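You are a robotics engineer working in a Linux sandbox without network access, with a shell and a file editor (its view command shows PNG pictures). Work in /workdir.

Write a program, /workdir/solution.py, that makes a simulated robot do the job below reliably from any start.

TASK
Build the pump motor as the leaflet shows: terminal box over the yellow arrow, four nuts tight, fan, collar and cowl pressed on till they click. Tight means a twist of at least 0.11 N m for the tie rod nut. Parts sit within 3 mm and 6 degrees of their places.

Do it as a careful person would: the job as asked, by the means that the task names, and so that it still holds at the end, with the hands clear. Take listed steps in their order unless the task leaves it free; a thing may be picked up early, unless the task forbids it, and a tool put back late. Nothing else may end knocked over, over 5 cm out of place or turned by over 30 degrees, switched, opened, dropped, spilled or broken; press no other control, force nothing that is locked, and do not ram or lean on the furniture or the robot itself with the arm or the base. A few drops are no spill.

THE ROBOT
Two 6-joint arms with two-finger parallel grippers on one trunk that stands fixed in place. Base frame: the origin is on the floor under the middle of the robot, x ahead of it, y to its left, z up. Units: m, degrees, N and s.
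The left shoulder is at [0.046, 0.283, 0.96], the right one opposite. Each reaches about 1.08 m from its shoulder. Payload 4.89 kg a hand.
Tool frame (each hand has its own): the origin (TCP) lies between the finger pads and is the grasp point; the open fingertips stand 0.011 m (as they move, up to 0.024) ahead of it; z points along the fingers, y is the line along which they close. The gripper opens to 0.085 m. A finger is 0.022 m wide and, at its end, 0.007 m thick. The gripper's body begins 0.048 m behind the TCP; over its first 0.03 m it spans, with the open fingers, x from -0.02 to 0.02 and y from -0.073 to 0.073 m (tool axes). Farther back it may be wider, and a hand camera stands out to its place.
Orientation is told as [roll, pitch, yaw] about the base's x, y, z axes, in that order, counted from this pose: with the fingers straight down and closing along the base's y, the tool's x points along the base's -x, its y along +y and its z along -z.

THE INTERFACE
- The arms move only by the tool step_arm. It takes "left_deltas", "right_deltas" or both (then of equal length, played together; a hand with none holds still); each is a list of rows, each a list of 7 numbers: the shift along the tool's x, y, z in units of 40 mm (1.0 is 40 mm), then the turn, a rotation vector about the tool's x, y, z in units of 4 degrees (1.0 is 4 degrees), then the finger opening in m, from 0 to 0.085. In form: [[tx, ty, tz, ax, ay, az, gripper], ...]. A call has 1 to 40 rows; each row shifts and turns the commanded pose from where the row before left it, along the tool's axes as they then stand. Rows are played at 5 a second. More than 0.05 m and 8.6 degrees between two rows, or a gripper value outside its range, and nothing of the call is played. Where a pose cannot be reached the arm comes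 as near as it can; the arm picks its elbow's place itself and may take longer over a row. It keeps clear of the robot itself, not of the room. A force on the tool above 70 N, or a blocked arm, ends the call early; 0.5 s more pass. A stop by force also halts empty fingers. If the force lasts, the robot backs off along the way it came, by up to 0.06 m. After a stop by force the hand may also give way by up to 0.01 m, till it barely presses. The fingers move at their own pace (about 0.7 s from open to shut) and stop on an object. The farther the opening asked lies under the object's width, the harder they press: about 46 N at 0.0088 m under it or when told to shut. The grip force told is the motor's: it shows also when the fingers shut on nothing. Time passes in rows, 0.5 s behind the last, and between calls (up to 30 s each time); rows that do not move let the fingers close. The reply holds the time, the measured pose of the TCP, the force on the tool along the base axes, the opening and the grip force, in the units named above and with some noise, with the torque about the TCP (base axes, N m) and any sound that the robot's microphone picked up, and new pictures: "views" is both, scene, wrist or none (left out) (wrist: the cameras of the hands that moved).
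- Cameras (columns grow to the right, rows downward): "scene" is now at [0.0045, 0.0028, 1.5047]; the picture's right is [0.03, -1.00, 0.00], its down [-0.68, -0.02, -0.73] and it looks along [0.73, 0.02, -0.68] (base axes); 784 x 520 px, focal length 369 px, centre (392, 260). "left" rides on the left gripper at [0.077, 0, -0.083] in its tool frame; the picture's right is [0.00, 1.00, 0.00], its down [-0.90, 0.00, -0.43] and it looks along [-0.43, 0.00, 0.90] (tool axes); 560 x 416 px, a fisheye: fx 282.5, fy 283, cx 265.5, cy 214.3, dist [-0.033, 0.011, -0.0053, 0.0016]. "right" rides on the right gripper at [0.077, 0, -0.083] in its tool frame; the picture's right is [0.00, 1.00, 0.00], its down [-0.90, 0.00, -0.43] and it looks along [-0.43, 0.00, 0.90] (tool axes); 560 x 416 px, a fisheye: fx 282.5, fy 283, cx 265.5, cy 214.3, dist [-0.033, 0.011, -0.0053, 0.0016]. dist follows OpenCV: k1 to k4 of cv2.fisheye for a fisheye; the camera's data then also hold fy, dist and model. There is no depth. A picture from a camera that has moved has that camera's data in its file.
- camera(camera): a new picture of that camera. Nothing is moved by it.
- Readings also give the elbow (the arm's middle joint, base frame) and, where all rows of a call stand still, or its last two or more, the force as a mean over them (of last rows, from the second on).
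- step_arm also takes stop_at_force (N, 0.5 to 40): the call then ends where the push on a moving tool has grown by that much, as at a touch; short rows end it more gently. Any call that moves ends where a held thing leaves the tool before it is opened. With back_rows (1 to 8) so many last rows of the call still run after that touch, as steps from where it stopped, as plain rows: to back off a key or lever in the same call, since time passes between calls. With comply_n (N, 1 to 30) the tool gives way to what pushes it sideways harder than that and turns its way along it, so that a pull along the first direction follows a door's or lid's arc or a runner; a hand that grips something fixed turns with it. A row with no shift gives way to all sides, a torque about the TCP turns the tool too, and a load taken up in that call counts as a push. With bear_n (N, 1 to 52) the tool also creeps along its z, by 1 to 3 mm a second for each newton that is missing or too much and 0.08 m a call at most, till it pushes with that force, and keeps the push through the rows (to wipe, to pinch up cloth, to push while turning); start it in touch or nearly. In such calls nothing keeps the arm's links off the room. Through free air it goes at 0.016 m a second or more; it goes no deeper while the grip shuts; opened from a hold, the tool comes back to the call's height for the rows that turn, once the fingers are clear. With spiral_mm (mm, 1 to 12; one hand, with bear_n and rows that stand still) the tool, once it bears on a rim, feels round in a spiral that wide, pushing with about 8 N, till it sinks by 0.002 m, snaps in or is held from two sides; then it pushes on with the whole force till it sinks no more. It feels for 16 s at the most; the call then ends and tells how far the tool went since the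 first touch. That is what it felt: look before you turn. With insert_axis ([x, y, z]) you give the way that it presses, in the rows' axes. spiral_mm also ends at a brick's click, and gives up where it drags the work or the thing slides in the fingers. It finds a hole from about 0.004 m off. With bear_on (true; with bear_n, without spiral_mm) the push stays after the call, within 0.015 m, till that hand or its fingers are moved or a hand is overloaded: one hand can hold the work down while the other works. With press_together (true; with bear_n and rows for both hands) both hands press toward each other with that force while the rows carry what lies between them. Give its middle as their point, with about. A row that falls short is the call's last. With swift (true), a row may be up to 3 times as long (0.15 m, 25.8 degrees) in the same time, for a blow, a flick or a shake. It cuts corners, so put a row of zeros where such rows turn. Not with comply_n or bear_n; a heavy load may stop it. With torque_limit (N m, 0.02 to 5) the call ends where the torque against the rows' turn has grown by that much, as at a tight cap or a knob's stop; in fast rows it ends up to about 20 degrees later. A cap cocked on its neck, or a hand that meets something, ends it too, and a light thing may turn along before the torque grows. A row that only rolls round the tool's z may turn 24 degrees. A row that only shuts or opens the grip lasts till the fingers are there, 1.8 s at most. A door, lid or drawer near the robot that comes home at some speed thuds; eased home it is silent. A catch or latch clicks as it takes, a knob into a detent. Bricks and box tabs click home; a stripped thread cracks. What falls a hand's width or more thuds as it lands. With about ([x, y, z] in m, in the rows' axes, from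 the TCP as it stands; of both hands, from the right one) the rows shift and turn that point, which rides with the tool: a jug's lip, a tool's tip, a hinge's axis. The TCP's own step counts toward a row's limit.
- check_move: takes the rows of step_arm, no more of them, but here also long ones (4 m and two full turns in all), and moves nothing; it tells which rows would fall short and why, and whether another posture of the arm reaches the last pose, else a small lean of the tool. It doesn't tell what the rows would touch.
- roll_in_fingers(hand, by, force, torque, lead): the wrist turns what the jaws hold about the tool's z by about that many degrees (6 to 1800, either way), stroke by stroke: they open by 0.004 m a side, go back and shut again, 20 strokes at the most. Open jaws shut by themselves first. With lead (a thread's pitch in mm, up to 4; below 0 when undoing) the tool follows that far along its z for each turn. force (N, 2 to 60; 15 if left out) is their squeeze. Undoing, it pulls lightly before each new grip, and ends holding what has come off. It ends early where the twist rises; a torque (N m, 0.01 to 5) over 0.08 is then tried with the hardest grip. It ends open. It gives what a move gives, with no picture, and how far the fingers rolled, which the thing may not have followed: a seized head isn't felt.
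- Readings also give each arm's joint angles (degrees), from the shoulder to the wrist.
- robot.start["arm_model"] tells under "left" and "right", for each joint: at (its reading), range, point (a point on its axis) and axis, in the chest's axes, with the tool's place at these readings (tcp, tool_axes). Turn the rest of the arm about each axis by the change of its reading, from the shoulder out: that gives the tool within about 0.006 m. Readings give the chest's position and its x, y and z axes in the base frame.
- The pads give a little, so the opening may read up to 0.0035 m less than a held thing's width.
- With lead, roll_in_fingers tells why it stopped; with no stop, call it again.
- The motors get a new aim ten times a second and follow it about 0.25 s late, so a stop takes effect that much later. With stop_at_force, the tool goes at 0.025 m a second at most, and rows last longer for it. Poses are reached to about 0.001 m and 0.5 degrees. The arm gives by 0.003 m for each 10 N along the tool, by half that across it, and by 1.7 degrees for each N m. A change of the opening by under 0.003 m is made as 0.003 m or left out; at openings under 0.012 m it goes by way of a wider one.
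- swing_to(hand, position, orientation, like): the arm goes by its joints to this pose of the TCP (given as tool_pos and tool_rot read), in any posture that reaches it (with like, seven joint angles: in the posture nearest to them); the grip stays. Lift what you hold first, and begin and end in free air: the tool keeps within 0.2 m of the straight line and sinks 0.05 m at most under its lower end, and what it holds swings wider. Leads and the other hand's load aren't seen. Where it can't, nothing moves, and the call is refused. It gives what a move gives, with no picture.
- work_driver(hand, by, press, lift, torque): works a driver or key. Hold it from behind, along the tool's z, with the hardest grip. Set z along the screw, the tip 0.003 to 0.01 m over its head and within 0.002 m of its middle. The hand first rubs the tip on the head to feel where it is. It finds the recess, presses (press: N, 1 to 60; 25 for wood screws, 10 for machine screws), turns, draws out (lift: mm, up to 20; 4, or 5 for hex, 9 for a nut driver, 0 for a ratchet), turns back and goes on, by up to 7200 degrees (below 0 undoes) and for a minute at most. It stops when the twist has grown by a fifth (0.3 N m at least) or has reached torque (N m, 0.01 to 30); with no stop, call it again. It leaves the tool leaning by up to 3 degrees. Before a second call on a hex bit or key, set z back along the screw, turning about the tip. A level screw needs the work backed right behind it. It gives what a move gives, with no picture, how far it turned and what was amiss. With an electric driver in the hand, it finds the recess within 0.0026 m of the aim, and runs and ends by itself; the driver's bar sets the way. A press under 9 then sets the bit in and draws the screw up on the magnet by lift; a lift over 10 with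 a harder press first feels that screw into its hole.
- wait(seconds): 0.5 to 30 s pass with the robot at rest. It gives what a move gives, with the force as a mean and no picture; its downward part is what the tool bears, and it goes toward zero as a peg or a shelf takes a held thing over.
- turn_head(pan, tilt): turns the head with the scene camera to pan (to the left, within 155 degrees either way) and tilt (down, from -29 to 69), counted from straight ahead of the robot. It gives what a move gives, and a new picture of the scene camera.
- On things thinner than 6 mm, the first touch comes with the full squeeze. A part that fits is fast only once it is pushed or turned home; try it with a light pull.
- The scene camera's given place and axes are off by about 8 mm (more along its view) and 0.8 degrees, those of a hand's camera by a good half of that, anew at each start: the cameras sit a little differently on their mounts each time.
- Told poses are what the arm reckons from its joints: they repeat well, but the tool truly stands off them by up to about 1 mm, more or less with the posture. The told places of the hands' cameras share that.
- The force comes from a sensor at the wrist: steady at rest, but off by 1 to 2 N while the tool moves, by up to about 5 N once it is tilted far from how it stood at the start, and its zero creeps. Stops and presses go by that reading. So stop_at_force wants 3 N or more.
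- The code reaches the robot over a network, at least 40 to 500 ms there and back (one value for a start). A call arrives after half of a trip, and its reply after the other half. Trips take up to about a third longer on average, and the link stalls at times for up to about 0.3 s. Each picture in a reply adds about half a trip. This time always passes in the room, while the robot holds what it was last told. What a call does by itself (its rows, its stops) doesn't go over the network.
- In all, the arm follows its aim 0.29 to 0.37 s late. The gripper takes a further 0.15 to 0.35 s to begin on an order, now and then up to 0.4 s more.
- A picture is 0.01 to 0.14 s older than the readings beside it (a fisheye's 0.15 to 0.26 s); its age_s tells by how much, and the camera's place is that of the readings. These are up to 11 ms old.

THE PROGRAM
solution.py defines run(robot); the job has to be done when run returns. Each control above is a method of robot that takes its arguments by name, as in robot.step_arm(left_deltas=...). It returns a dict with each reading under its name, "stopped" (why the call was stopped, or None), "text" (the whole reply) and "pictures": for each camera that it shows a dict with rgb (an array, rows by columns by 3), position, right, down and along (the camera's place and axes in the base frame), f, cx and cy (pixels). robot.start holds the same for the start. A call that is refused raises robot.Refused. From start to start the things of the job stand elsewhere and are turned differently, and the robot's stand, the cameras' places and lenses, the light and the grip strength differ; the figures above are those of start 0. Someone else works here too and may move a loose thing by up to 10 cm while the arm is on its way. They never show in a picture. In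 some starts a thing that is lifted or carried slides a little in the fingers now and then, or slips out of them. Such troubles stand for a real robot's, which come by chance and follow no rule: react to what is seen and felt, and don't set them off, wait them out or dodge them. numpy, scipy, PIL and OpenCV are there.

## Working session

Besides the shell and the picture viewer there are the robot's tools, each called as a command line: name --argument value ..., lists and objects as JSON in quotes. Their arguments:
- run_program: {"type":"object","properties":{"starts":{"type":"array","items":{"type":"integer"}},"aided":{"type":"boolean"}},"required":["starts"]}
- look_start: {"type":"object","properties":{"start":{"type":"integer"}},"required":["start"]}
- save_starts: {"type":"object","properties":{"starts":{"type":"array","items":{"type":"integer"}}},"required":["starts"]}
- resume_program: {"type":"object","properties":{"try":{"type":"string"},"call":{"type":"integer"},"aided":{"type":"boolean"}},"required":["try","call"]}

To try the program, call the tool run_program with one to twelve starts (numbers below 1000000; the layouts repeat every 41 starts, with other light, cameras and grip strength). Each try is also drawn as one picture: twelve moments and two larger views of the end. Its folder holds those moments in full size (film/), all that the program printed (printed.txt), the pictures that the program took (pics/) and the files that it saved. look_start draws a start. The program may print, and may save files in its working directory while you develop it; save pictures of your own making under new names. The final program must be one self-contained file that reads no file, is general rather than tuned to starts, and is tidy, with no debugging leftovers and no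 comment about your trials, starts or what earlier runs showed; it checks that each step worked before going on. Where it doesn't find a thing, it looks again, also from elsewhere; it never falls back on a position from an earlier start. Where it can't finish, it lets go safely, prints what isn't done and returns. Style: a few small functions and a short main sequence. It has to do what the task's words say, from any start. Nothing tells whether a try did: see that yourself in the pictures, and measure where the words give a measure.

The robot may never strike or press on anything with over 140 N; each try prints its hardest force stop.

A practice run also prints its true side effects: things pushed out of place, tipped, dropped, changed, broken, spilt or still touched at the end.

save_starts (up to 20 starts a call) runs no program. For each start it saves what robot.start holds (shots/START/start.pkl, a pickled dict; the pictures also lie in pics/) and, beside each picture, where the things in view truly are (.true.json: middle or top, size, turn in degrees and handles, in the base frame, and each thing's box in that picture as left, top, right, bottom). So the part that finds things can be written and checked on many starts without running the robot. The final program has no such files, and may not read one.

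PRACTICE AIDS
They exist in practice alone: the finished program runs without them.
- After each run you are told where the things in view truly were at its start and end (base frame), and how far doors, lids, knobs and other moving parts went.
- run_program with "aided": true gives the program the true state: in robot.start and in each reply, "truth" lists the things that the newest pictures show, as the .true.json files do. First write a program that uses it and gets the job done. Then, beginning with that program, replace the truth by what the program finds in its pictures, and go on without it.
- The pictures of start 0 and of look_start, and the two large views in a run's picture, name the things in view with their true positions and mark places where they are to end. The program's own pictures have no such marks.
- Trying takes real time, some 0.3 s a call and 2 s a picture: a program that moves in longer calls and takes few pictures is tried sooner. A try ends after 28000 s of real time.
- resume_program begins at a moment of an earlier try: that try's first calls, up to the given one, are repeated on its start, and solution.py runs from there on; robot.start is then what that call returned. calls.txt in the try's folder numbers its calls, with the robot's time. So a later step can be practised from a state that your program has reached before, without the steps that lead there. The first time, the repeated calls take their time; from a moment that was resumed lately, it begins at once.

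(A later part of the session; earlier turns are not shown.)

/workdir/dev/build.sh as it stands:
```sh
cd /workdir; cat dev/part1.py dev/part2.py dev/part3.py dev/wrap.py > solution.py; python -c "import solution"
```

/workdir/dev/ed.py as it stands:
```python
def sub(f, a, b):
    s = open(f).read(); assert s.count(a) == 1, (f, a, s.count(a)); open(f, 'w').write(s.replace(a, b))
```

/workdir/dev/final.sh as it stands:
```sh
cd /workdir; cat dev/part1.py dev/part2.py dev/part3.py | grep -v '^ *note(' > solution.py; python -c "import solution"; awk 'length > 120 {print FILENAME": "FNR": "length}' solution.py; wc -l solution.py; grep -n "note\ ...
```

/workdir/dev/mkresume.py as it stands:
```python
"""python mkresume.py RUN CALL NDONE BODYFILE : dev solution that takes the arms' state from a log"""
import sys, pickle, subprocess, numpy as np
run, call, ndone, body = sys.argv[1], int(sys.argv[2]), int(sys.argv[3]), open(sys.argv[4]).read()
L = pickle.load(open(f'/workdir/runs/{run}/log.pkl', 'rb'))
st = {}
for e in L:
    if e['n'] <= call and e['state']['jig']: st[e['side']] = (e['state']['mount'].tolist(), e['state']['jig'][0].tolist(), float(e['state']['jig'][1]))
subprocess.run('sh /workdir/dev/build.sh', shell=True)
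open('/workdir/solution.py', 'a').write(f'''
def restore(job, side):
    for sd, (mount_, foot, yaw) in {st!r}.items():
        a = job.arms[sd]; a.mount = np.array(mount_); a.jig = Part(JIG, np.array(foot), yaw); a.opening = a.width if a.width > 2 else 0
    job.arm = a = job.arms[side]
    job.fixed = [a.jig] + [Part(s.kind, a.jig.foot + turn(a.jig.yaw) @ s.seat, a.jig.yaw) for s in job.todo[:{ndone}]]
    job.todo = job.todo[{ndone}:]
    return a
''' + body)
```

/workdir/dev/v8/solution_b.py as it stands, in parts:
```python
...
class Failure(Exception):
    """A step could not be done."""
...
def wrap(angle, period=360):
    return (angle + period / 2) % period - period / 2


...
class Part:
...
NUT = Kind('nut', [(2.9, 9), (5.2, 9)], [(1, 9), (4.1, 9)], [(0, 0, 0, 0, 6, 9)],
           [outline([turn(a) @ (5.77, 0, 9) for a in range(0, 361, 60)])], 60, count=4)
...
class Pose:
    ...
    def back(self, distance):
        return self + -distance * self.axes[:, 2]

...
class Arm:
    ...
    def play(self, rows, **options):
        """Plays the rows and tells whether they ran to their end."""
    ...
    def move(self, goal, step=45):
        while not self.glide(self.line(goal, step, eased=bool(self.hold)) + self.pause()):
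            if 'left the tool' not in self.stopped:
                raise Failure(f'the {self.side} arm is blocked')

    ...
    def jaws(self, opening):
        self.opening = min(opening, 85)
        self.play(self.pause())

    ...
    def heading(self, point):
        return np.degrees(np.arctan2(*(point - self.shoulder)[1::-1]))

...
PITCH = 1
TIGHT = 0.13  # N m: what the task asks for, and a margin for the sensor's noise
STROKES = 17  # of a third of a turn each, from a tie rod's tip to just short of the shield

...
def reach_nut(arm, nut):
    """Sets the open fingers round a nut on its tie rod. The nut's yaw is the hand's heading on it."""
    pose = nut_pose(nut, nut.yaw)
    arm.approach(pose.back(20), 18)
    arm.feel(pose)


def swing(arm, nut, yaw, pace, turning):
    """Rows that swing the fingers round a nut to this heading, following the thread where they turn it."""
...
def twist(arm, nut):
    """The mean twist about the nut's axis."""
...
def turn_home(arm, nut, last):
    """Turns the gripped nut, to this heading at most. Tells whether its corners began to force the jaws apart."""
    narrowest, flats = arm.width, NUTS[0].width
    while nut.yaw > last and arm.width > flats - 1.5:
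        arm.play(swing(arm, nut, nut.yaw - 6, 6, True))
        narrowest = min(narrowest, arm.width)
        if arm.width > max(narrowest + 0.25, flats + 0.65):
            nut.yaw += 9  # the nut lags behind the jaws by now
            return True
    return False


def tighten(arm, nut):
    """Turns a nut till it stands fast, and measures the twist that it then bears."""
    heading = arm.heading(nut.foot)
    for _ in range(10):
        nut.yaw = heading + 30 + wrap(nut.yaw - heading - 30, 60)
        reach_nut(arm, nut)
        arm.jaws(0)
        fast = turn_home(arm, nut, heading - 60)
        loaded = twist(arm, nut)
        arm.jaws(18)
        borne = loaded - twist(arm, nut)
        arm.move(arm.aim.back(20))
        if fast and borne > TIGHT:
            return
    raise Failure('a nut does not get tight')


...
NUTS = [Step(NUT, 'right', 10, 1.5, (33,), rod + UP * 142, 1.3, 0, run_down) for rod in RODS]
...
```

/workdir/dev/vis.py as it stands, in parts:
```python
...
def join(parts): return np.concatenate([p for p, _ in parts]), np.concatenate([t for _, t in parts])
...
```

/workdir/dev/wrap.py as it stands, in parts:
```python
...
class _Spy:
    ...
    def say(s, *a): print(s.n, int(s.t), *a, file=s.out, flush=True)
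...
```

```bash
cd /workdir; cat > dev/body.py <<'E'
def home2(arm, nut, last, fine, stop):
    narrowest, flats = arm.width, NUTS[0].width; ws = [arm.width]
    while nut.yaw > last and arm.width > flats - 1.5:
        arm.play(swing(arm, nut, nut.yaw - (fine if arm.width > flats + 0.1 else 6), 6, True))
        narrowest = min(narrowest, arm.width); ws.append(arm.width)
        if arm.width > max(narrowest + 0.25, flats + stop):
            nut.yaw += 9 if stop > 0.6 else 6
            return True, ws
    return False, ws
def build(job):
    arm = restore(job, 'right'); s = arm.robot
    for foot, yaw in (((888.5, 79.1), 55), ((811.2, 1.4), 71), ((888.8, 1.), 68), ((811.1, 79.), 75)):
        nut = Part(NUT, np.r_[foot, 876.3], yaw); heading = arm.heading(nut.foot)
        for fine, stop in ((6, .65), (3, .65), (2, .65), (3, .45)):
            out = []
            for rnd in range(4):
                nut.yaw = heading + 30 + wrap(nut.yaw - heading - 30, 60); y = nut.yaw
                nut.foot[2] = 876.3
                reach_nut(arm, nut); arm.jaws(0)
                fast, ws = home2(arm, nut, heading - 60, fine, stop)
                loaded = twist(arm, nut); arm.jaws(18); borne = loaded - twist(arm, nut)
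                arm.move(arm.aim.back(20)); out.append('%.2f[%d:%s]' % (borne, y, ' '.join('%d' % round(10 * w - 100) for w in ws)))
            s.say(foot, fine, stop, *out)
    raise Failure('end of test')
E
sed -n 835,840p runs/065_start77/calls.txt; python dev/mkresume.py 065_start77 838 10 dev/body.py
```

```text
835 1649.2 s wait
836 1650.6 s wait
837 1651.9 s wait
838 1653.3 s step_arm
839 1654.1 s check_move
840 1655.7 s step_arm
```

resume_program --try "065_start77" --call 838 --aided true

```text
start 77: the program ran to its end; ended at 3205 s after 1084 calls; force stops 0; side effects: none; picture: runs/067_start77/film.png
truly, at the start (base frame, m): wave washer middle [0.73, 0.37, 0.755], turned -90.0 degrees; orange-sealed bearing middle [0.8, 0.263, 0.745], turned -106.0 degrees; orange-sealed bearing middle [0.723, 0.249, 0.745], turned -81.0 degrees; motor rotor middle [0.87, 0.24, 0.825], turned -90.0 degrees; upright stator housing middle [0.873, -0.09, 0.778], turned -108.0 degrees; rear end shield middle [0.838, 0.376, 0.749], turned -99.0 degrees; tie rod nut middle [0.618, -0.223, 0.745], turned -54.0 degrees; cooling fan middle [0.904, -0.308, 0.751], turned -96.0 degrees; fan collar middle [0.85, -0.236, 0.744], turned -93.0 degrees; fan cowl middle [1.029, -0.302, 0.765], turned -75.0 degrees; nut driver middle [0.648, -0.05, 0.755], turned -82.0 degrees
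truly, at the end (base frame, m): motor rotor middle [0.85, 0.04, 0.838], turned -78.0 degrees; upright stator housing middle [0.838, 0.041, 0.83], turned -90.0 degrees; rear end shield middle [0.85, 0.041, 0.873], turned -90.0 degrees; tie rod nut middle [0.811, 0.079, 0.881], turned -106.0 degrees; tie rod nut middle [0.811, 0.001, 0.881], turned -52.0 degrees; cooling fan middle [0.904, -0.308, 0.751], turned -96.0 degrees; fan collar middle [0.85, -0.236, 0.744], turned -93.0 degrees; fan cowl middle [1.029, -0.302, 0.765], turned -75.0 degrees; nut driver middle [0.648, -0.05, 0.755], turned -82.0 degrees
Not done: end of test. Still to fit: fan, collar, cowl
```

```bash
cd /workdir; cut -c1-220 runs/067_start77/notes.txt
```

```text
64 1745 (888.5, 79.1) 6 0.65 0.15[55:6 10] 0.18[58:3 6 10] 0.12[55:6 10] 0.07[58:3 6 10]
132 1843 (888.5, 79.1) 3 0.65 0.17[55:6 6 6 10] 0.15[55:6 6 6 10] 0.21[55:3 6 6 10] 0.11[55:3 6 6 10]
206 1946 (888.5, 79.1) 2 0.65 0.12[55:3 6 6 6 10] 0.14[56:3 3 6 6 6 10] 0.15[55:3 3 6 6 10] 0.18[56:3 3 6 6 6 10]
270 2036 (888.5, 79.1) 3 0.45 0.16[55:3 3 6] 0.18[55:3 3 6] 0.18[55:3 3 6] 0.21[55:3 3 6]
334 2130 (811.2, 1.4) 6 0.65 0.10[71:3 6 10] 0.11[68:6 10] 0.14[71:3 6 10] 0.14[68:6 10]
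404 2234 (811.2, 1.4) 3 0.65 0.14[71:3 3 6 6 10] 0.11[68:3 6 6 10] 0.15[68:3 6 6 10] 0.14[68:3 3 6 6 10]
479 2339 (811.2, 1.4) 2 0.65 0.15[65:3 6 6 6 10] 0.15[66:3 3 6 6 6 10] 0.16[65:3 3 6 6 6 10] 0.12[64:3 6 6 6 6 10]
541 2430 (811.2, 1.4) 3 0.45 0.21[63:3 6] 0.18[66:3 3 6] 0.21[66:-1 6] 0.17[66:-1 3 6]
605 2525 (888.8, 1.0) 6 0.65 0.11[68:3 6 10] 0.13[65:6 10] 0.12[68:3 6 10] 0.11[65:6 10]
674 2622 (888.8, 1.0) 3 0.65 0.13[68:3 6 6 10] 0.11[68:3 6 6 6 10] 0.13[65:3 6 6 10] 0.15[65:3 6 6 10]
749 2728 (888.8, 1.0) 2 0.65 0.14[65:3 6 6 6 10] 0.17[66:3 3 6 6 6 10] 0.12[65:3 3 6 6 6 10] 0.13[64:3 3 6 6 6 10]
812 2817 (888.8, 1.0) 3 0.45 0.15[63:3 6] 0.18[66:-1 3 6] 0.16[63:3 3 6] 0.19[63:3 3 6]
876 2909 (811.1, 79.0) 6 0.65 0.16[75:6 10] 0.09[78:3 6 10] 0.11[75:3 6 10] 0.11[72:6 10]
945 3006 (811.1, 79.0) 3 0.65 0.18[75:3 6 6 10] 0.11[75:3 6 6 10] 0.09[75:3 6 6 10] 0.21[75:3 6 6 6 10]
1019 3109 (811.1, 79.0) 2 0.65 0.13[72:3 6 6 6 10] 0.13[73:3 6 6 6 6 10] 0.14[72:3 6 6 6 6 10] 0.16[71:3 6 6 6 10]
1082 3199 (811.1, 79.0) 3 0.45 0.20[72:3 3 6] 0.15[72:3 3 6] 0.19[72:3 3 6] 0.20[72:-1 6]
```

```bash
cd /workdir/dev; python - <<'E'
from ed import sub
f='part3.py'
sub(f,"TIGHT = 0.13  # N m: what the task asks for, and a margin for the sensor's noise\n","TIGHT = 0.11  # N m\n")
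sub(f,"        arm.play(swing(arm, nut, nut.yaw - 6, 6, True))\n","        arm.play(swing(arm, nut, nut.yaw - (6 if arm.width < flats + 0.25 else 3), 6, True))\n")
sub(f,'''    """Turns a nut till it stands fast, and measures the twist that it then bears."""
    heading = arm.heading(nut.foot)
''','''    """Turns a nut till it stands fast, and measures the twist that it then bears. Aims at a fifth more than asked."""
    heading, borne = arm.heading(nut.foot), 0
''')
sub(f,'''        borne = loaded - twist(arm, nut)
''','''        if fast:
            borne = max(borne, loaded - twist(arm, nut))
''')
sub(f,'''        if fast and borne > TIGHT:
            return
    raise Failure('a nut does not get tight')
''','''        if borne > 1.2 * TIGHT:
            return
    if borne < TIGHT:
        raise Failure('a nut does not get tight')
''')
E
cd ..; sh dev/final.sh; sed -n '/^def turn_home/,/^# -.* the job/p' solution.py; diff solution.py dev/v8/solution_b.py | wc -l; cp solution.py dev/v8/solution_c.py
```

```text
1066 solution.py
def turn_home(arm, nut, last):
    """Turns the gripped nut, to this heading at most. Tells whether its corners began to force the jaws apart."""
    narrowest, flats = arm.width, NUTS[0].width
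    while nut.yaw > last and arm.width > flats - 1.5:
        arm.play(swing(arm, nut, nut.yaw - (6 if arm.width < flats + 0.25 else 3), 6, True))
        narrowest = min(narrowest, arm.width)
        if arm.width > max(narrowest + 0.25, flats + 0.65):
            nut.yaw += 9  # the nut lags behind the jaws by now
            return True
    return False


def tighten(arm, nut):
    """Turns a nut till it stands fast, and measures the twist that it then bears. Aims at a fifth more than asked."""
    heading, borne = arm.heading(nut.foot), 0
    for _ in range(10):
        nut.yaw = heading + 30 + wrap(nut.yaw - heading - 30, 60)
        reach_nut(arm, nut)
        arm.jaws(0)
        fast = turn_home(arm, nut, heading - 60)
        loaded = twist(arm, nut)
        arm.jaws(18)
        if fast:
            borne = max(borne, loaded - twist(arm, nut))
        arm.move(arm.aim.back(20))
        if borne > 1.2 * TIGHT:
            return
    if borne < TIGHT:
        raise Failure('a nut does not get tight')


# ---------------------------------------------------------------- the job
28
```

run_program --starts '[79,80,81,82,83,84,85,86,87,88,89,90]'

```text
start 79: the program ran to its end; ended at 1716 s after 816 calls; force stops 0; side effects: none; picture: runs/068_start79/film.png
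truly, at the start (base frame, m): wave washer middle [0.73, 0.37, 0.755], turned -90.0 degrees; orange-sealed bearing middle [0.796, 0.153, 0.745], turned -53.0 degrees; orange-sealed bearing middle [0.736, 0.305, 0.745], turned -105.0 degrees; motor rotor middle [0.87, 0.24, 0.825], turned -90.0 degrees; upright stator housing middle [0.854, -0.174, 0.778], turned -88.0 degrees; rear end shield middle [0.913, 0.371, 0.749], turned -49.0 degrees; cooling fan middle [0.878, -0.375, 0.751], turned -59.0 degrees; fan collar middle [0.716, -0.365, 0.744], turned -108.0 degrees; fan cowl middle [1.01, -0.302, 0.765], turned -88.0 degrees; nut driver middle [0.699, 0.055, 0.755], turned -80.0 degrees
truly, at the end (base frame, m): upright stator housing middle [0.837, 0.04, 0.83], turned -91.0 degrees; rear end shield middle [0.85, 0.04, 0.873], turned -90.0 degrees; tie rod nut middle [0.811, 0.079, 0.881], turned -99.0 degrees; fan cowl middle [0.85, 0.04, 0.898], turned -65.0 degrees; nut driver middle [0.699, 0.055, 0.755], turned -80.0 degrees
Done: the motor is built.

start 80: the program ran to its end; ended at 1402 s after 784 calls; force stops 0; side effects: none; picture: runs/068_start80/film.png
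truly, at the start (base frame, m): wave washer middle [0.73, 0.37, 0.755], turned -90.0 degrees; orange-sealed bearing middle [0.685, 0.198, 0.745], turned -99.0 degrees; orange-sealed bearing middle [0.781, 0.236, 0.745], turned -103.0 degrees; motor rotor middle [0.87, 0.24, 0.825], turned -90.0 degrees; upright stator housing middle [0.96, -0.139, 0.778], turned -69.0 degrees; rear end shield middle [0.882, 0.434, 0.749], turned -107.0 degrees; tie rod nut middle [0.681, -0.089, 0.745], turned -88.0 degrees; tie rod nut middle [0.859, -0.181, 0.745], turned -75.0 degrees; tie rod nut middle [0.835, -0.08, 0.745], turned -97.0 degrees; tie rod nut middle [0.826, -0.119, 0.745], turned -26.0 degrees; cooling fan middle [0.82, -0.352, 0.751], turned -104.0 degrees; fan collar middle [0.69, -0.231, 0.744], turned -99.0 degrees; fan cowl middle [1.026, -0.337, 0.765], turned -87.0 degrees; nut driver middle [0.675, 0.048, 0.755], turned -74.0 degrees
truly, at the end (base frame, m): upright stator housing middle [0.838, 0.04, 0.83], turned -90.0 degrees; rear end shield middle [0.85, 0.041, 0.873], turned -90.0 degrees; tie rod nut middle [0.811, 0.079, 0.881], turned -43.0 degrees; fan cowl middle [0.85, 0.041, 0.898], turned -63.0 degrees; nut driver middle [0.675, 0.048, 0.755], turned -74.0 degrees
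Done: the motor is built.

start 81: the program ran to its end; ended at 1595 s after 855 calls; force stops 0; side effects: none; picture: runs/068_start81/film.png
truly, at the start (base frame, m): wave washer middle [0.73, 0.37, 0.755], turned -90.0 degrees; orange-sealed bearing middle [0.837, 0.158, 0.745], turned -98.0 degrees; orange-sealed bearing middle [0.729, 0.231, 0.745], turned -98.0 degrees; motor rotor middle [0.87, 0.24, 0.825], turned -90.0 degrees; upright stator housing middle [0.99, -0.141, 0.778], turned -72.0 degrees; rear end shield middle [0.855, 0.414, 0.749], turned -52.0 degrees; tie rod nut middle [0.705, -0.192, 0.745], turned -34.0 degrees; tie rod nut middle [0.67, -0.11, 0.745], turned -45.0 degrees; cooling fan middle [0.807, -0.236, 0.751], turned -87.0 degrees; fan collar middle [0.855, -0.358, 0.744], turned -107.0 degrees; fan cowl middle [1.004, -0.339, 0.765], turned -74.0 degrees; nut driver middle [0.685, 0.039, 0.755], turned -84.0 degrees
truly, at the end (base frame, m): upright stator housing middle [0.838, 0.04, 0.83], turned -90.0 degrees; rear end shield middle [0.85, 0.04, 0.873], turned -91.0 degrees; tie rod nut middle [0.811, 0.079, 0.881], turned -157.0 degrees; fan cowl middle [0.85, 0.04, 0.898], turned -49.0 degrees; nut driver middle [0.685, 0.039, 0.755], turned -84.0 degrees
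Done: the motor is built.

start 82: the program ran to its end; ended at 1434 s after 837 calls; force stops 0; side effects: none; picture: runs/068_start82/film.png
truly, at the start (base frame, m): wave washer middle [0.73, 0.37, 0.755], turned -90.0 degrees; orange-sealed bearing middle [0.672, 0.224, 0.745], turned -96.0 degrees; orange-sealed bearing middle [0.671, 0.288, 0.745], turned -119.0 degrees; motor rotor middle [0.87, 0.24, 0.825], turned -90.0 degrees; upright stator housing middle [0.864, -0.203, 0.778], turned -109.0 degrees; rear end shield middle [0.828, 0.364, 0.749], turned -100.0 degrees; tie rod nut middle [0.719, -0.113, 0.745], turned -115.0 degrees; tie rod nut middle [0.722, -0.154, 0.745], turned -70.0 degrees; tie rod nut middle [0.725, -0.206, 0.745], turned -28.0 degrees; tie rod nut middle [0.701, -0.243, 0.745], turned -85.0 degrees; cooling fan middle [0.889, -0.355, 0.751], turned -91.0 degrees; fan collar middle [0.672, -0.32, 0.744], turned -84.0 degrees; fan cowl middle [1.017, -0.279, 0.765], turned -93.0 degrees; nut driver middle [0.664, -0.013, 0.755], turned -94.0 degrees
truly, at the end (base frame, m): upright stator housing middle [0.838, 0.04, 0.83], turned -90.0 degrees; rear end shield middle [0.849, 0.04, 0.873], turned -90.0 degrees; tie rod nut middle [0.811, 0.079, 0.88], turned -55.0 degrees; fan cowl middle [0.849, 0.04, 0.898], turned -72.0 degrees; nut driver middle [0.664, -0.013, 0.755], turned -94.0 degrees
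Done: the motor is built.

start 83: the program ran to its end; ended at 1485 s after 866 calls; force stops 0; side effects: none; picture: runs/068_start83/film.png
truly, at the start (base frame, m): wave washer middle [0.73, 0.37, 0.755], turned -90.0 degrees; orange-sealed bearing middle [0.687, 0.216, 0.745], turned -61.0 degrees; orange-sealed bearing middle [0.688, 0.308, 0.745], turned -60.0 degrees; motor rotor middle [0.87, 0.24, 0.825], turned -90.0 degrees; upright stator housing middle [0.842, -0.106, 0.778], turned -106.0 degrees; rear end shield middle [0.825, 0.356, 0.749], turned -114.0 degrees; tie rod nut middle [0.737, -0.096, 0.745], turned -115.0 degrees; tie rod nut middle [0.667, -0.104, 0.745], turned -43.0 degrees; tie rod nut middle [0.732, -0.208, 0.745], turned -78.0 degrees; tie rod nut middle [0.624, -0.232, 0.745], turned -30.0 degrees; cooling fan middle [0.89, -0.354, 0.751], turned -83.0 degrees; fan collar middle [0.666, -0.28, 0.744], turned -86.0 degrees; fan cowl middle [1.016, -0.303, 0.765], turned -107.0 degrees; nut driver middle [0.676, 0.064, 0.755], turned -64.0 degrees
truly, at the end (base frame, m): upright stator housing middle [0.838, 0.04, 0.83], turned -90.0 degrees; rear end shield middle [0.849, 0.04, 0.873], turned -90.0 degrees; tie rod nut middle [0.811, 0.079, 0.88], turned -102.0 degrees; fan cowl middle [0.849, 0.04, 0.898], turned -84.0 degrees; nut driver middle [0.676, 0.064, 0.755], turned -64.0 degrees
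Looking again: the stator housing slipped out.
Looking again: the nut slipped out.
Looking again: the nut slipped out.
Done: the motor is built.

start 84: the program ran to its end; ended at 1491 s after 852 calls; force stops 0; side effects: none; picture: runs/068_start84/film.png
truly, at the start (base frame, m): wave washer middle [0.73, 0.37, 0.755], turned -90.0 degrees; orange-sealed bearing middle [0.675, 0.215, 0.745], turned -110.0 degrees; orange-sealed bearing middle [0.769, 0.287, 0.745], turned -70.0 degrees; motor rotor middle [0.87, 0.24, 0.825], turned -90.0 degrees; upright stator housing middle [0.966, -0.149, 0.778], turned -64.0 degrees; rear end shield middle [0.957, 0.348, 0.749], turned -99.0 degrees; tie rod nut middle [0.675, -0.08, 0.745], turned -107.0 degrees; cooling fan middle [0.818, -0.258, 0.751], turned -101.0 degrees; fan collar middle [0.627, -0.226, 0.744], turned -87.0 degrees; fan cowl middle [1.042, -0.313, 0.765], turned -72.0 degrees; nut driver middle [0.703, 0.062, 0.755], turned -71.0 degrees
truly, at the end (base frame, m): upright stator housing middle [0.838, 0.04, 0.83], turned -90.0 degrees; rear end shield middle [0.85, 0.04, 0.873], turned -91.0 degrees; tie rod nut middle [0.811, 0.079, 0.881], turned -97.0 degrees; fan cowl middle [0.85, 0.04, 0.898], turned -47.0 degrees; nut driver middle [0.703, 0.062, 0.755], turned -71.0 degrees
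Done: the motor is built.

start 85: the program ran to its end; ended at 1454 s after 823 calls; force stops 0; side effects: none; picture: runs/068_start85/film.png
truly, at the start (base frame, m): wave washer middle [0.73, 0.37, 0.755], turned -90.0 degrees; orange-sealed bearing middle [0.781, 0.16, 0.745], turned -58.0 degrees; orange-sealed bearing middle [0.648, 0.227, 0.745], turned -55.0 degrees; motor rotor middle [0.87, 0.24, 0.825], turned -90.0 degrees; upright stator housing middle [0.859, -0.109, 0.778], turned -77.0 degrees; rear end shield middle [0.913, 0.416, 0.749], turned -56.0 degrees; cooling fan middle [0.839, -0.24, 0.751], turned -112.0 degrees; fan collar middle [0.783, -0.333, 0.744], turned -77.0 degrees; fan cowl middle [1.007, -0.291, 0.765], turned -105.0 degrees; nut driver middle [0.639, 0.048, 0.755], turned -85.0 degrees
truly, at the end (base frame, m): upright stator housing middle [0.838, 0.04, 0.83], turned -90.0 degrees; rear end shield middle [0.85, 0.041, 0.873], turned -90.0 degrees; tie rod nut middle [0.811, 0.079, 0.881], turned -43.0 degrees; fan cowl middle [0.85, 0.041, 0.898], turned -83.0 degrees; nut driver middle [0.639, 0.048, 0.755], turned -85.0 degrees
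Done: the motor is built.

start 86: the program ran to its end; ended at 1637 s after 804 calls; force stops 0; side effects: none; picture: runs/068_start86/film.png
truly, at the start (base frame, m): wave washer middle [0.73, 0.37, 0.755], turned -90.0 degrees; orange-sealed bearing middle [0.774, 0.199, 0.745], turned -105.0 degrees; orange-sealed bearing middle [0.707, 0.281, 0.745], turned -126.0 degrees; motor rotor middle [0.87, 0.24, 0.825], turned -90.0 degrees; upright stator housing middle [0.985, -0.134, 0.778], turned -114.0 degrees; rear end shield middle [0.954, 0.351, 0.749], turned -52.0 degrees; tie rod nut middle [0.742, -0.108, 0.745], turned -63.0 degrees; tie rod nut middle [0.815, -0.268, 0.745], turned -74.0 degrees; cooling fan middle [0.859, -0.358, 0.751], turned -84.0 degrees; fan collar middle [0.782, -0.313, 0.744], turned -85.0 degrees; fan cowl middle [1.005, -0.335, 0.765], turned -111.0 degrees; nut driver middle [0.669, 0.072, 0.755], turned -95.0 degrees
truly, at the end (base frame, m): upright stator housing middle [0.838, 0.04, 0.83], turned -90.0 degrees; rear end shield middle [0.849, 0.04, 0.873], turned -90.0 degrees; tie rod nut middle [0.811, 0.079, 0.881], turned -99.0 degrees; fan cowl middle [0.85, 0.041, 0.899], turned -86.0 degrees; nut driver middle [0.669, 0.072, 0.755], turned -95.0 degrees
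Done: the motor is built.

start 87: the program ran to its end; ended at 1679 s after 818 calls; force stops 0; side effects: none; picture: runs/068_start87/film.png
truly, at the start (base frame, m): wave washer middle [0.73, 0.37, 0.755], turned -90.0 degrees; orange-sealed bearing middle [0.621, 0.15, 0.745], turned -79.0 degrees; orange-sealed bearing middle [0.807, 0.325, 0.745], turned -124.0 degrees; motor rotor middle [0.87, 0.24, 0.825], turned -90.0 degrees; upright stator housing middle [0.94, -0.078, 0.778], turned -131.0 degrees; rear end shield middle [0.932, 0.401, 0.749], turned -112.0 degrees; tie rod nut middle [0.642, -0.002, 0.745], turned -110.0 degrees; tie rod nut middle [0.794, -0.229, 0.745], turned -33.0 degrees; tie rod nut middle [0.825, -0.297, 0.745], turned -67.0 degrees; cooling fan middle [0.895, -0.282, 0.751], turned -102.0 degrees; fan collar middle [0.731, -0.252, 0.744], turned -127.0 degrees; fan cowl middle [1.02, -0.275, 0.765], turned -71.0 degrees; nut driver middle [0.722, 0.061, 0.755], turned -73.0 degrees
truly, at the end (base frame, m): upright stator housing middle [0.838, 0.04, 0.83], turned -90.0 degrees; rear end shield middle [0.85, 0.04, 0.873], turned -90.0 degrees; tie rod nut middle [0.811, 0.079, 0.881], turned -41.0 degrees; fan cowl middle [0.851, 0.041, 0.899], turned -50.0 degrees; nut driver middle [0.722, 0.061, 0.755], turned -73.0 degrees
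Done: the motor is built.

start 88: the program ran to its end; ended at 1927 s after 916 calls; force stops 0; side effects: none; picture: runs/068_start88/film.png
truly, at the start (base frame, m): wave washer middle [0.73, 0.37, 0.755], turned -90.0 degrees; orange-sealed bearing middle [0.666, 0.181, 0.745], turned -63.0 degrees; orange-sealed bearing middle [0.795, 0.332, 0.745], turned -117.0 degrees; motor rotor middle [0.87, 0.24, 0.825], turned -90.0 degrees; upright stator housing middle [0.911, -0.157, 0.778], turned -103.0 degrees; rear end shield middle [0.838, 0.426, 0.749], turned -85.0 degrees; cooling fan middle [0.837, -0.335, 0.751], turned -60.0 degrees; fan collar middle [0.791, -0.241, 0.744], turned -83.0 degrees; fan cowl middle [0.997, -0.349, 0.765], turned -83.0 degrees; nut driver middle [0.684, -0.024, 0.755], turned -88.0 degrees
truly, at the end (base frame, m): upright stator housing middle [0.838, 0.04, 0.83], turned -90.0 degrees; rear end shield middle [0.85, 0.041, 0.873], turned -90.0 degrees; tie rod nut middle [0.811, 0.079, 0.881], turned -102.0 degrees; fan cowl middle [0.85, 0.041, 0.898], turned -57.0 degrees; nut driver middle [0.684, -0.024, 0.755], turned -88.0 degrees
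Looking again: the bearing slipped out.
Done: the motor is built.

start 89: the program ran to its end; ended at 1704 s after 860 calls; force stops 0; side effects: none; picture: runs/068_start89/film.png
truly, at the start (base frame, m): wave washer middle [0.73, 0.37, 0.755], turned -90.0 degrees; orange-sealed bearing middle [0.749, 0.15, 0.745], turned -95.0 degrees; orange-sealed bearing middle [0.74, 0.278, 0.745], turned -54.0 degrees; motor rotor middle [0.87, 0.24, 0.825], turned -90.0 degrees; upright stator housing middle [0.91, -0.12, 0.778], turned -134.0 degrees; rear end shield middle [0.84, 0.427, 0.749], turned -77.0 degrees; tie rod nut middle [0.673, -0.255, 0.745], turned -11.0 degrees; cooling fan middle [0.877, -0.327, 0.751], turned -103.0 degrees; fan collar middle [0.684, -0.205, 0.744], turned -59.0 degrees; fan cowl middle [1.015, -0.298, 0.765], turned -115.0 degrees; nut driver middle [0.688, -0.008, 0.755], turned -86.0 degrees
truly, at the end (base frame, m): upright stator housing middle [0.838, 0.04, 0.83], turned -91.0 degrees; rear end shield middle [0.85, 0.041, 0.873], turned -90.0 degrees; tie rod nut middle [0.811, 0.079, 0.881], turned -102.0 degrees; fan cowl middle [0.85, 0.041, 0.898], turned -93.0 degrees
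Looking again: the bearing slipped out.
Done: the motor is built.

start 90: the program ran to its end; ended at 2271 s after 1140 calls; force stops 1, the hardest at 70 N; side effects: none; picture: runs/068_start90/film.png
truly, at the start (base frame, m): wave washer middle [0.73, 0.37, 0.755], turned -90.0 degrees; orange-sealed bearing middle [0.741, 0.211, 0.745], turned -100.0 degrees; orange-sealed bearing middle [0.76, 0.303, 0.745], turned -97.0 degrees; motor rotor middle [0.87, 0.24, 0.825], turned -90.0 degrees; upright stator housing middle [0.931, -0.125, 0.778], turned -66.0 degrees; rear end shield middle [0.855, 0.395, 0.749], turned -78.0 degrees; tie rod nut middle [0.689, -0.123, 0.745], turned -122.0 degrees; tie rod nut middle [0.731, -0.127, 0.745], turned -94.0 degrees; tie rod nut middle [0.715, -0.171, 0.745], turned -89.0 degrees; cooling fan middle [0.852, -0.281, 0.751], turned -68.0 degrees; fan collar middle [0.731, -0.242, 0.744], turned -91.0 degrees; fan cowl middle [1.002, -0.269, 0.765], turned -88.0 degrees; nut driver middle [0.754, 0.053, 0.755], turned -84.0 degrees
truly, at the end (base frame, m): upright stator housing middle [0.838, 0.039, 0.83], turned -91.0 degrees; rear end shield middle [0.85, 0.04, 0.873], turned -90.0 degrees; cooling fan middle [0.85, 0.04, 0.897], turned -48.0 degrees; fan cowl middle [1.029, -0.045, 0.765], turned -131.0 degrees
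Looking again: the cowl slipped out.
Looking again: the cowl slipped out.
Not done: the cowl could not be fitted. Still to fit: cowl
```

```bash
cd /workdir; cat runs/068_start90/printed.txt; ls runs/068_start90/pics | grep png | sort -n | tail -n +44 | tr '\n' ' '; echo; awk 'NR>760' runs/068_start90/calls.txt | awk '{printf "%s:%s:%s ", $1, $2, substr($4,1,2)}' | cut -c1-3000
```

```text
Looking again: the cowl slipped out.
Looking again: the cowl slipped out.
Not done: the cowl could not be fitted. Still to fit: cowl
320_right.png 363_right.png 366_right.png 408_right.png 412_right.png 453_right.png 456_right.png 815_right.png 818_right.png 845_right.png 848_right.png 871_right.png 874_right.png 884_right.png 887_right.png 890_right.png 893_right.png 898_right.png 901_right.png 912_right.png 915_right.png 918_right.png 921_right.png 945_right.png 948_right.png 951_right.png 954_right.png 978_right.png 981_right.png 984_right.png 987_right.png 990_right.png 993_right.png 996_right.png 1021_right.png 1024_right.png 1027_right.png 1030_right.png 1033_right.png 1036_right.png 1039_right.png 1063_right.png 1066_right.png 1069_right.png 1072_right.png 1088_right.png 1091_right.png 1101_right.png 1104_right.png 1107_right.png 1110_right.png 1132_right.png 1135_right.png 1145_right.png 1148_right.png 1151_right.png 1155_right.png 1158_right.png 1161_right.png 1164_right.png 1168_right.png 1171_right.png 1174_right.png 1177_right.png 1180_right.png 1183_right.png 1186_right.png 
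761:1644.8:st 762:1648.4:st 763:1652.0:st 764:1653.5:st 765:1656.4:st 766:1658.8:st 767:1660.3:st 768:1662.0:st 769:1663.4:st 770:1665.0:st 771:1666.5:st 772:1667.9:st 773:1669.4:st 774:1670.8:st 775:1672.8:st 776:1674.4:st 777:1676.3:st 778:1677.2:ch 779:1678.7:st 780:1680.0:st 781:1682.7:st 782:1684.0:st 783:1684.4:ca 784:1691.9:st 785:1693.1:st 786:1693.6:ca 787:1695.6:st 788:1698.5:st 789:1700.3:st 790:1702.4:st 791:1705.9:st 792:1709.4:st 793:1710.9:st 794:1712.8:st 795:1715.3:st 796:1716.8:st 797:1718.3:st 798:1719.8:st 799:1721.3:st 800:1723.0:st 801:1724.7:st 802:1726.6:st 803:1727.9:ch 804:1729.4:st 805:1731.2:st 806:1734.0:st 807:1735.3:st 808:1735.8:ca 809:1742.1:st 810:1743.4:st 811:1743.8:ca 812:1745.9:st 813:1748.8:st 814:1751.3:st 815:1753.3:st 816:1757.0:st 817:1759.1:st 818:1761.5:st 819:1764.1:st 820:1765.4:st 821:1765.8:ca 822:1768.4:st 823:1769.7:st 824:1770.1:ca 825:1772.7:st 826:1773.9:st 827:1774.3:ca 828:1776.9:st 829:1778.1:st 830:1778.6:ca 831:1781.6:ch 832:1783.3:st 833:1786.1:st 834:1787.4:st 835:1787.9:ca 836:1794.1:st 837:1795.4:st 838:1795.9:ca 839:1798.0:st 840:1800.8:st 841:1803.3:st 842:1805.4:st 843:1809.1:st 844:1811.9:st 845:1814.2:st 846:1817.1:st 847:1818.4:st 848:1818.9:ca 849:1821.5:st 850:1822.8:st 851:1823.3:ca 852:1825.8:st 853:1827.0:st 854:1827.4:ca 855:1830.0:st 856:1831.2:st 857:1831.7:ca 858:1834.7:ch 859:1835.2:ch 860:1835.6:ch 861:1836.0:ch 862:1836.5:ch 863:1837.0:ch 864:1837.5:ch 865:1837.9:ch 866:1838.3:ch 867:1838.8:ch 868:1839.2:ch 869:1839.7:ch 870:1840.2:ch 871:1840.6:ch 872:1841.1:ch 873:1841.5:ch 874:1842.0:ch 875:1842.4:ch 876:1842.9:ch 877:1843.3:ch 878:1844.6:st 879:1847.5:st 880:1848.8:st 881:1849.3:ca 882:1851.8:st 883:1853.1:st 884:1853.5:ca 885:1856.0:st 886:1857.3:st 887:1857.7:ca 888:1860.2:st 889:1861.6:st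 890:1862.0:ca 891:1865.0:ch 892:1865.5:ch 893:1866.0:ch 894:1866.4:ch 895:1866.8:ch 896:1867.3:ch 897:1867.8:ch 898:1868.3:ch 899:1868.7:ch 900:1869.2:ch 901:1869.6:ch 902:1870.0:ch 903:1870.5:ch 904:1870.9:ch 905:1871.4:ch 906:1871.8:ch 907:1872.2:ch 908:1872.7:ch 909:1873.1:ch 910:1873.5:ch 911:1874.8:st 912:1877.4:st 913:1878.7:st 914:1879.0:ca 915:1881.6:st 916:1882.8:st 917:1883.3:ca 918:1885.8:st 919:1887.2:st 920:1887.7:ca 921:1890.2:st 922:1891.5:st 923:1891.9:ca 924:1896.3:st 925:1897.6:st 926:1898.0:ca 927:1900.6:st 928:1901.9:st 929:1902.4:ca 930:1905.1:st 931:1906.4:st 932:1906.8:ca 933:1937.5:ch 934:1937.9:ch 935:1938.3:ch 936:1938.8:ch 937:1939.2:ch 938:1939.7:ch 939:1940.1:ch 940:1940.5:ch 941:1940.9:ch 942:1941.3:ch 943:1941.7:ch 944:1942.1:ch 945:1942.6:ch 946:1943.1:ch 947:1943.5:ch 948:1944.0:ch 949:1944.5:ch 950:1944.9:ch 951:1945.4:ch 952:1945.8:ch 953:1947.1:st 954:1950.2:st 955:1951.4:st 956:1952.0:ca 957:1954.4:st 958:1955.7:st 959:1956.1:ca 960:1958.8:st 961:1960.1:st 962:1960.6:ca 963:1963.1:st 964:1964.4:st 965:1964.9:ca 966:1968.7:st 967:1970.1:st 968:1970.5:ca 969:1973.0:st 970:1974.3:st 971:1974.8:ca 972:1977.3:st 973:1978.6:st 974:1979.1:ca 975:
```

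View /workdir/runs/068_start90/film.png

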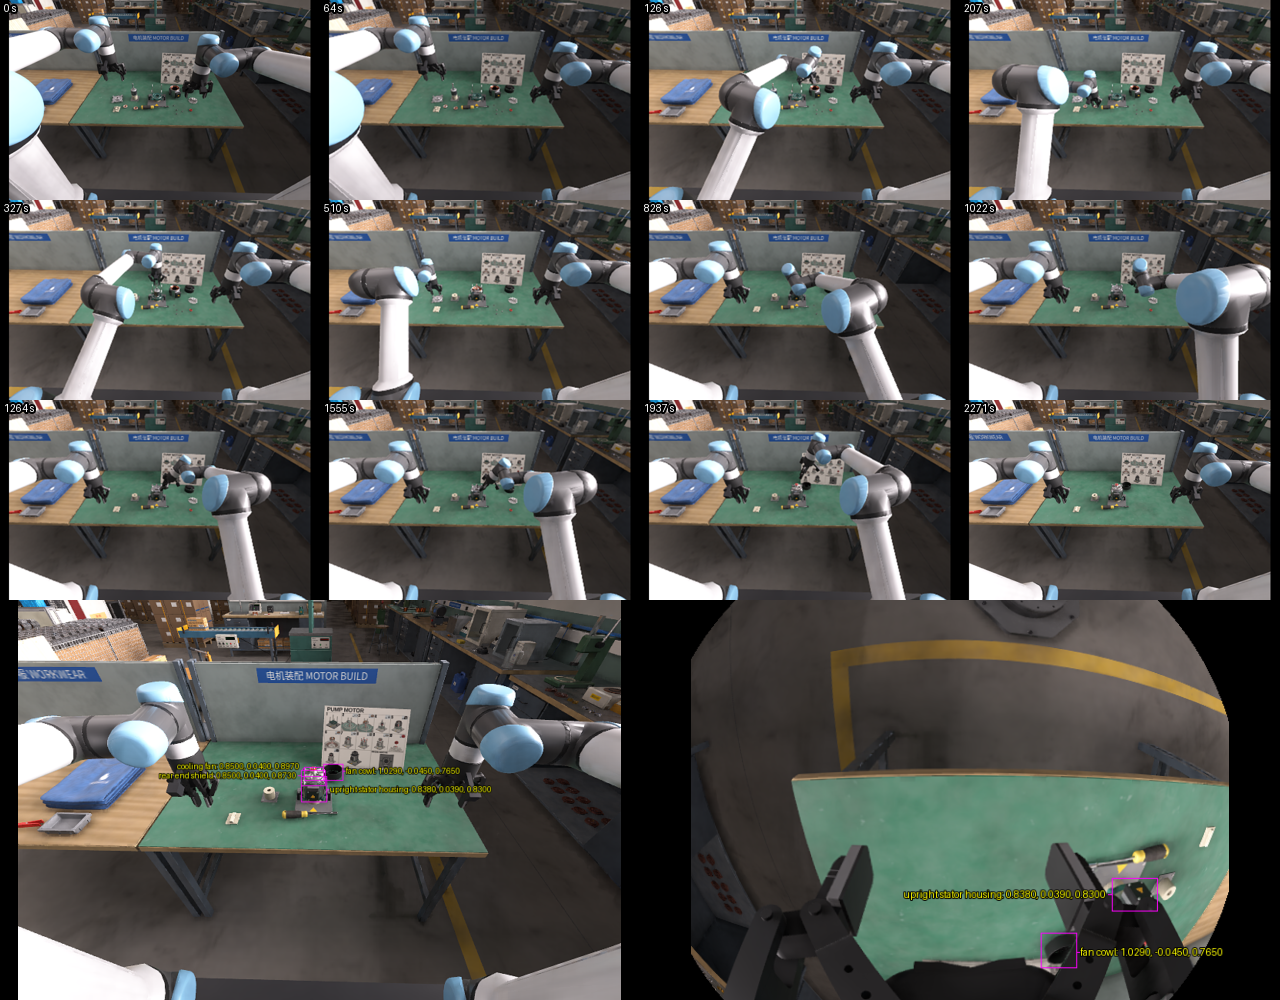

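```bash
cd /workdir; python - <<'E'
import cv2,numpy as np
ns=[874,890,901,918,951,984,1066,1088,1091,1107,1132,1135]
ims=[]
for n in ns:
    im=cv2.imread(f'runs/068_start90/pics/{n:03d}_right.png'); cv2.putText(im,str(n),(5,25),0,0.8,(0,255,255),2); ims.append(im)
cv2.imwrite('dev/v.png',cv2.resize(np.vstack([np.hstack(ims[i:i+4]) for i in range(0,12,4)]),None,fx=.85,fy=.85,interpolation=cv2.INTER_AREA))
E
awk 'NR>1015' runs/068_start90/calls.txt | awk '{printf "%s:%s:%s ", $1, $2, substr($4,1,2)}' | cut -c1-2000; cat runs/068_start90/pics/1091_right.json | head -c 600
```

```text
1016:2043.7:ch 1017:2044.2:ch 1018:2044.6:ch 1019:2046.5:st 1020:2049.6:st 1021:2050.8:st 1022:2051.4:ca 1023:2057.5:st 1024:2058.8:st 1025:2059.3:ca 1026:2061.3:st 1027:2064.2:st 1028:2066.3:st 1029:2068.2:st 1030:2070.1:st 1031:2072.7:st 1032:2074.3:st 1033:2077.8:st 1034:2079.1:st 1035:2079.7:ca 1036:2082.2:st 1037:2083.4:st 1038:2083.8:ca 1039:2086.4:st 1040:2087.7:st 1041:2088.1:ca 1042:2090.6:st 1043:2091.9:st 1044:2092.3:ca 1045:2095.3:ch 1046:2095.8:ch 1047:2096.2:ch 1048:2096.7:ch 1049:2097.1:ch 1050:2097.5:ch 1051:2097.9:ch 1052:2098.4:ch 1053:2098.9:ch 1054:2099.3:ch 1055:2099.8:ch 1056:2100.2:ch 1057:2100.7:ch 1058:2101.1:ch 1059:2101.5:ch 1060:2101.9:ch 1061:2102.4:ch 1062:2102.9:ch 1063:2104.5:st 1064:2107.4:st 1065:2108.7:st 1066:2109.2:ca 1067:2115.3:st 1068:2116.5:st 1069:2117.0:ca 1070:2119.0:st 1071:2121.9:st 1072:2124.0:st 1073:2126.1:st 1074:2127.9:st 1075:2130.4:st 1076:2132.2:st 1077:2135.6:st 1078:2136.9:st 1079:2137.3:ca 1080:2139.8:st 1081:2141.1:st 1082:2141.5:ca 1083:2144.1:st 1084:2145.4:st 1085:2145.9:ca 1086:2148.4:st 1087:2149.8:st 1088:2150.3:ca 1089:2154.2:st 1090:2155.5:st 1091:2156.0:ca 1092:2158.7:st 1093:2159.9:st 1094:2160.3:ca 1095:2162.8:st 1096:2164.1:st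 1097:2164.6:ca 1098:2196.1:st 1099:2199.2:st 1100:2200.5:st 1101:2200.9:ca 1102:2203.4:st 1103:2204.7:st 1104:2205.2:ca 1105:2207.6:st 1106:2208.9:st 1107:2209.3:ca 1108:2211.9:st 1109:2213.2:st 1110:2213.7:ca 1111:2217.4:st 1112:2218.8:st 1113:2219.2:ca 1114:2221.8:st 1115:2223.2:st 1116:2223.6:ca 1117:2226.3:st 1118:2227.6:st 1119:2228.0:ca 1120:2258.6:ch 1121:2259.1:ch 1122:2259.7:ch 1123:2260.1:ch 1124:2260.6:ch 1125:2261.1:ch 1126:2261.5:ch 1127:2261.9:ch 1128:2262.3:ch 1129:2262.8:ch 1130:2263.3:ch 1131:2263.7:ch 1132:2264.1:ch 1133:2264.6:ch 1134:2265.0:ch 1135:2265.4:ch 1136:2265.9:ch 1137:2266.3:ch 1138:2266.8:ch 1139:2267.3:ch 1140:2270.6:st 
{"position": [0.8997, -0.0946, 0.8594], "right": [-0.3614, 0.9323, -0.0022], "down": [0.4141, 0.1627, 0.8956], "along": [0.8354, 0.3228, -0.4449], "f": 282.5, "cx": 265.5, "cy": 214.3, "fy": 283.0, "dist": [-0.033, 0.011, -0.0053, 0.0016], "model": "fisheye", "age_s": 0.16}
```

View /workdir/dev/v.png

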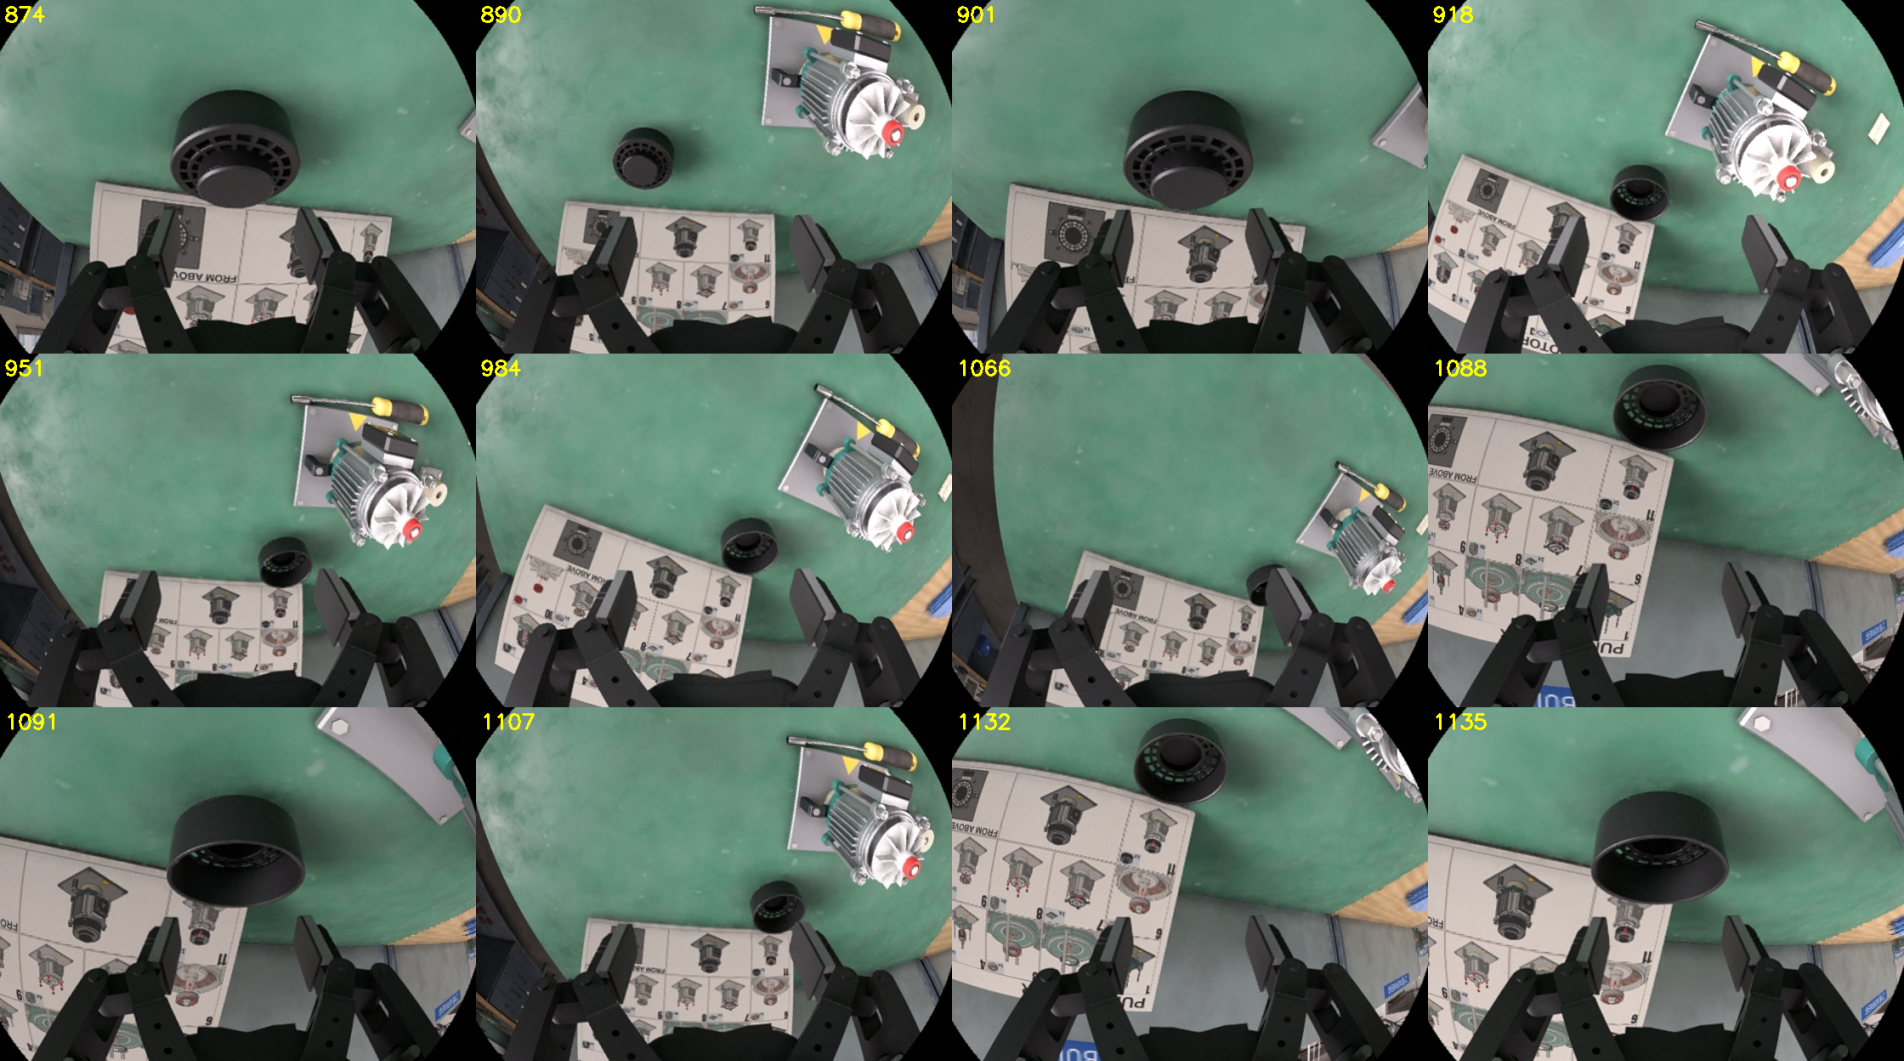

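```bash
cd /workdir; cmp solution.py dev/v8/solution_c.py && cp dev/part?.py dev/v8/ && cat > solution.py <<'E'
def run(robot):
    print(robot.start['text'][:700])
E
```

```text
(no output)
```

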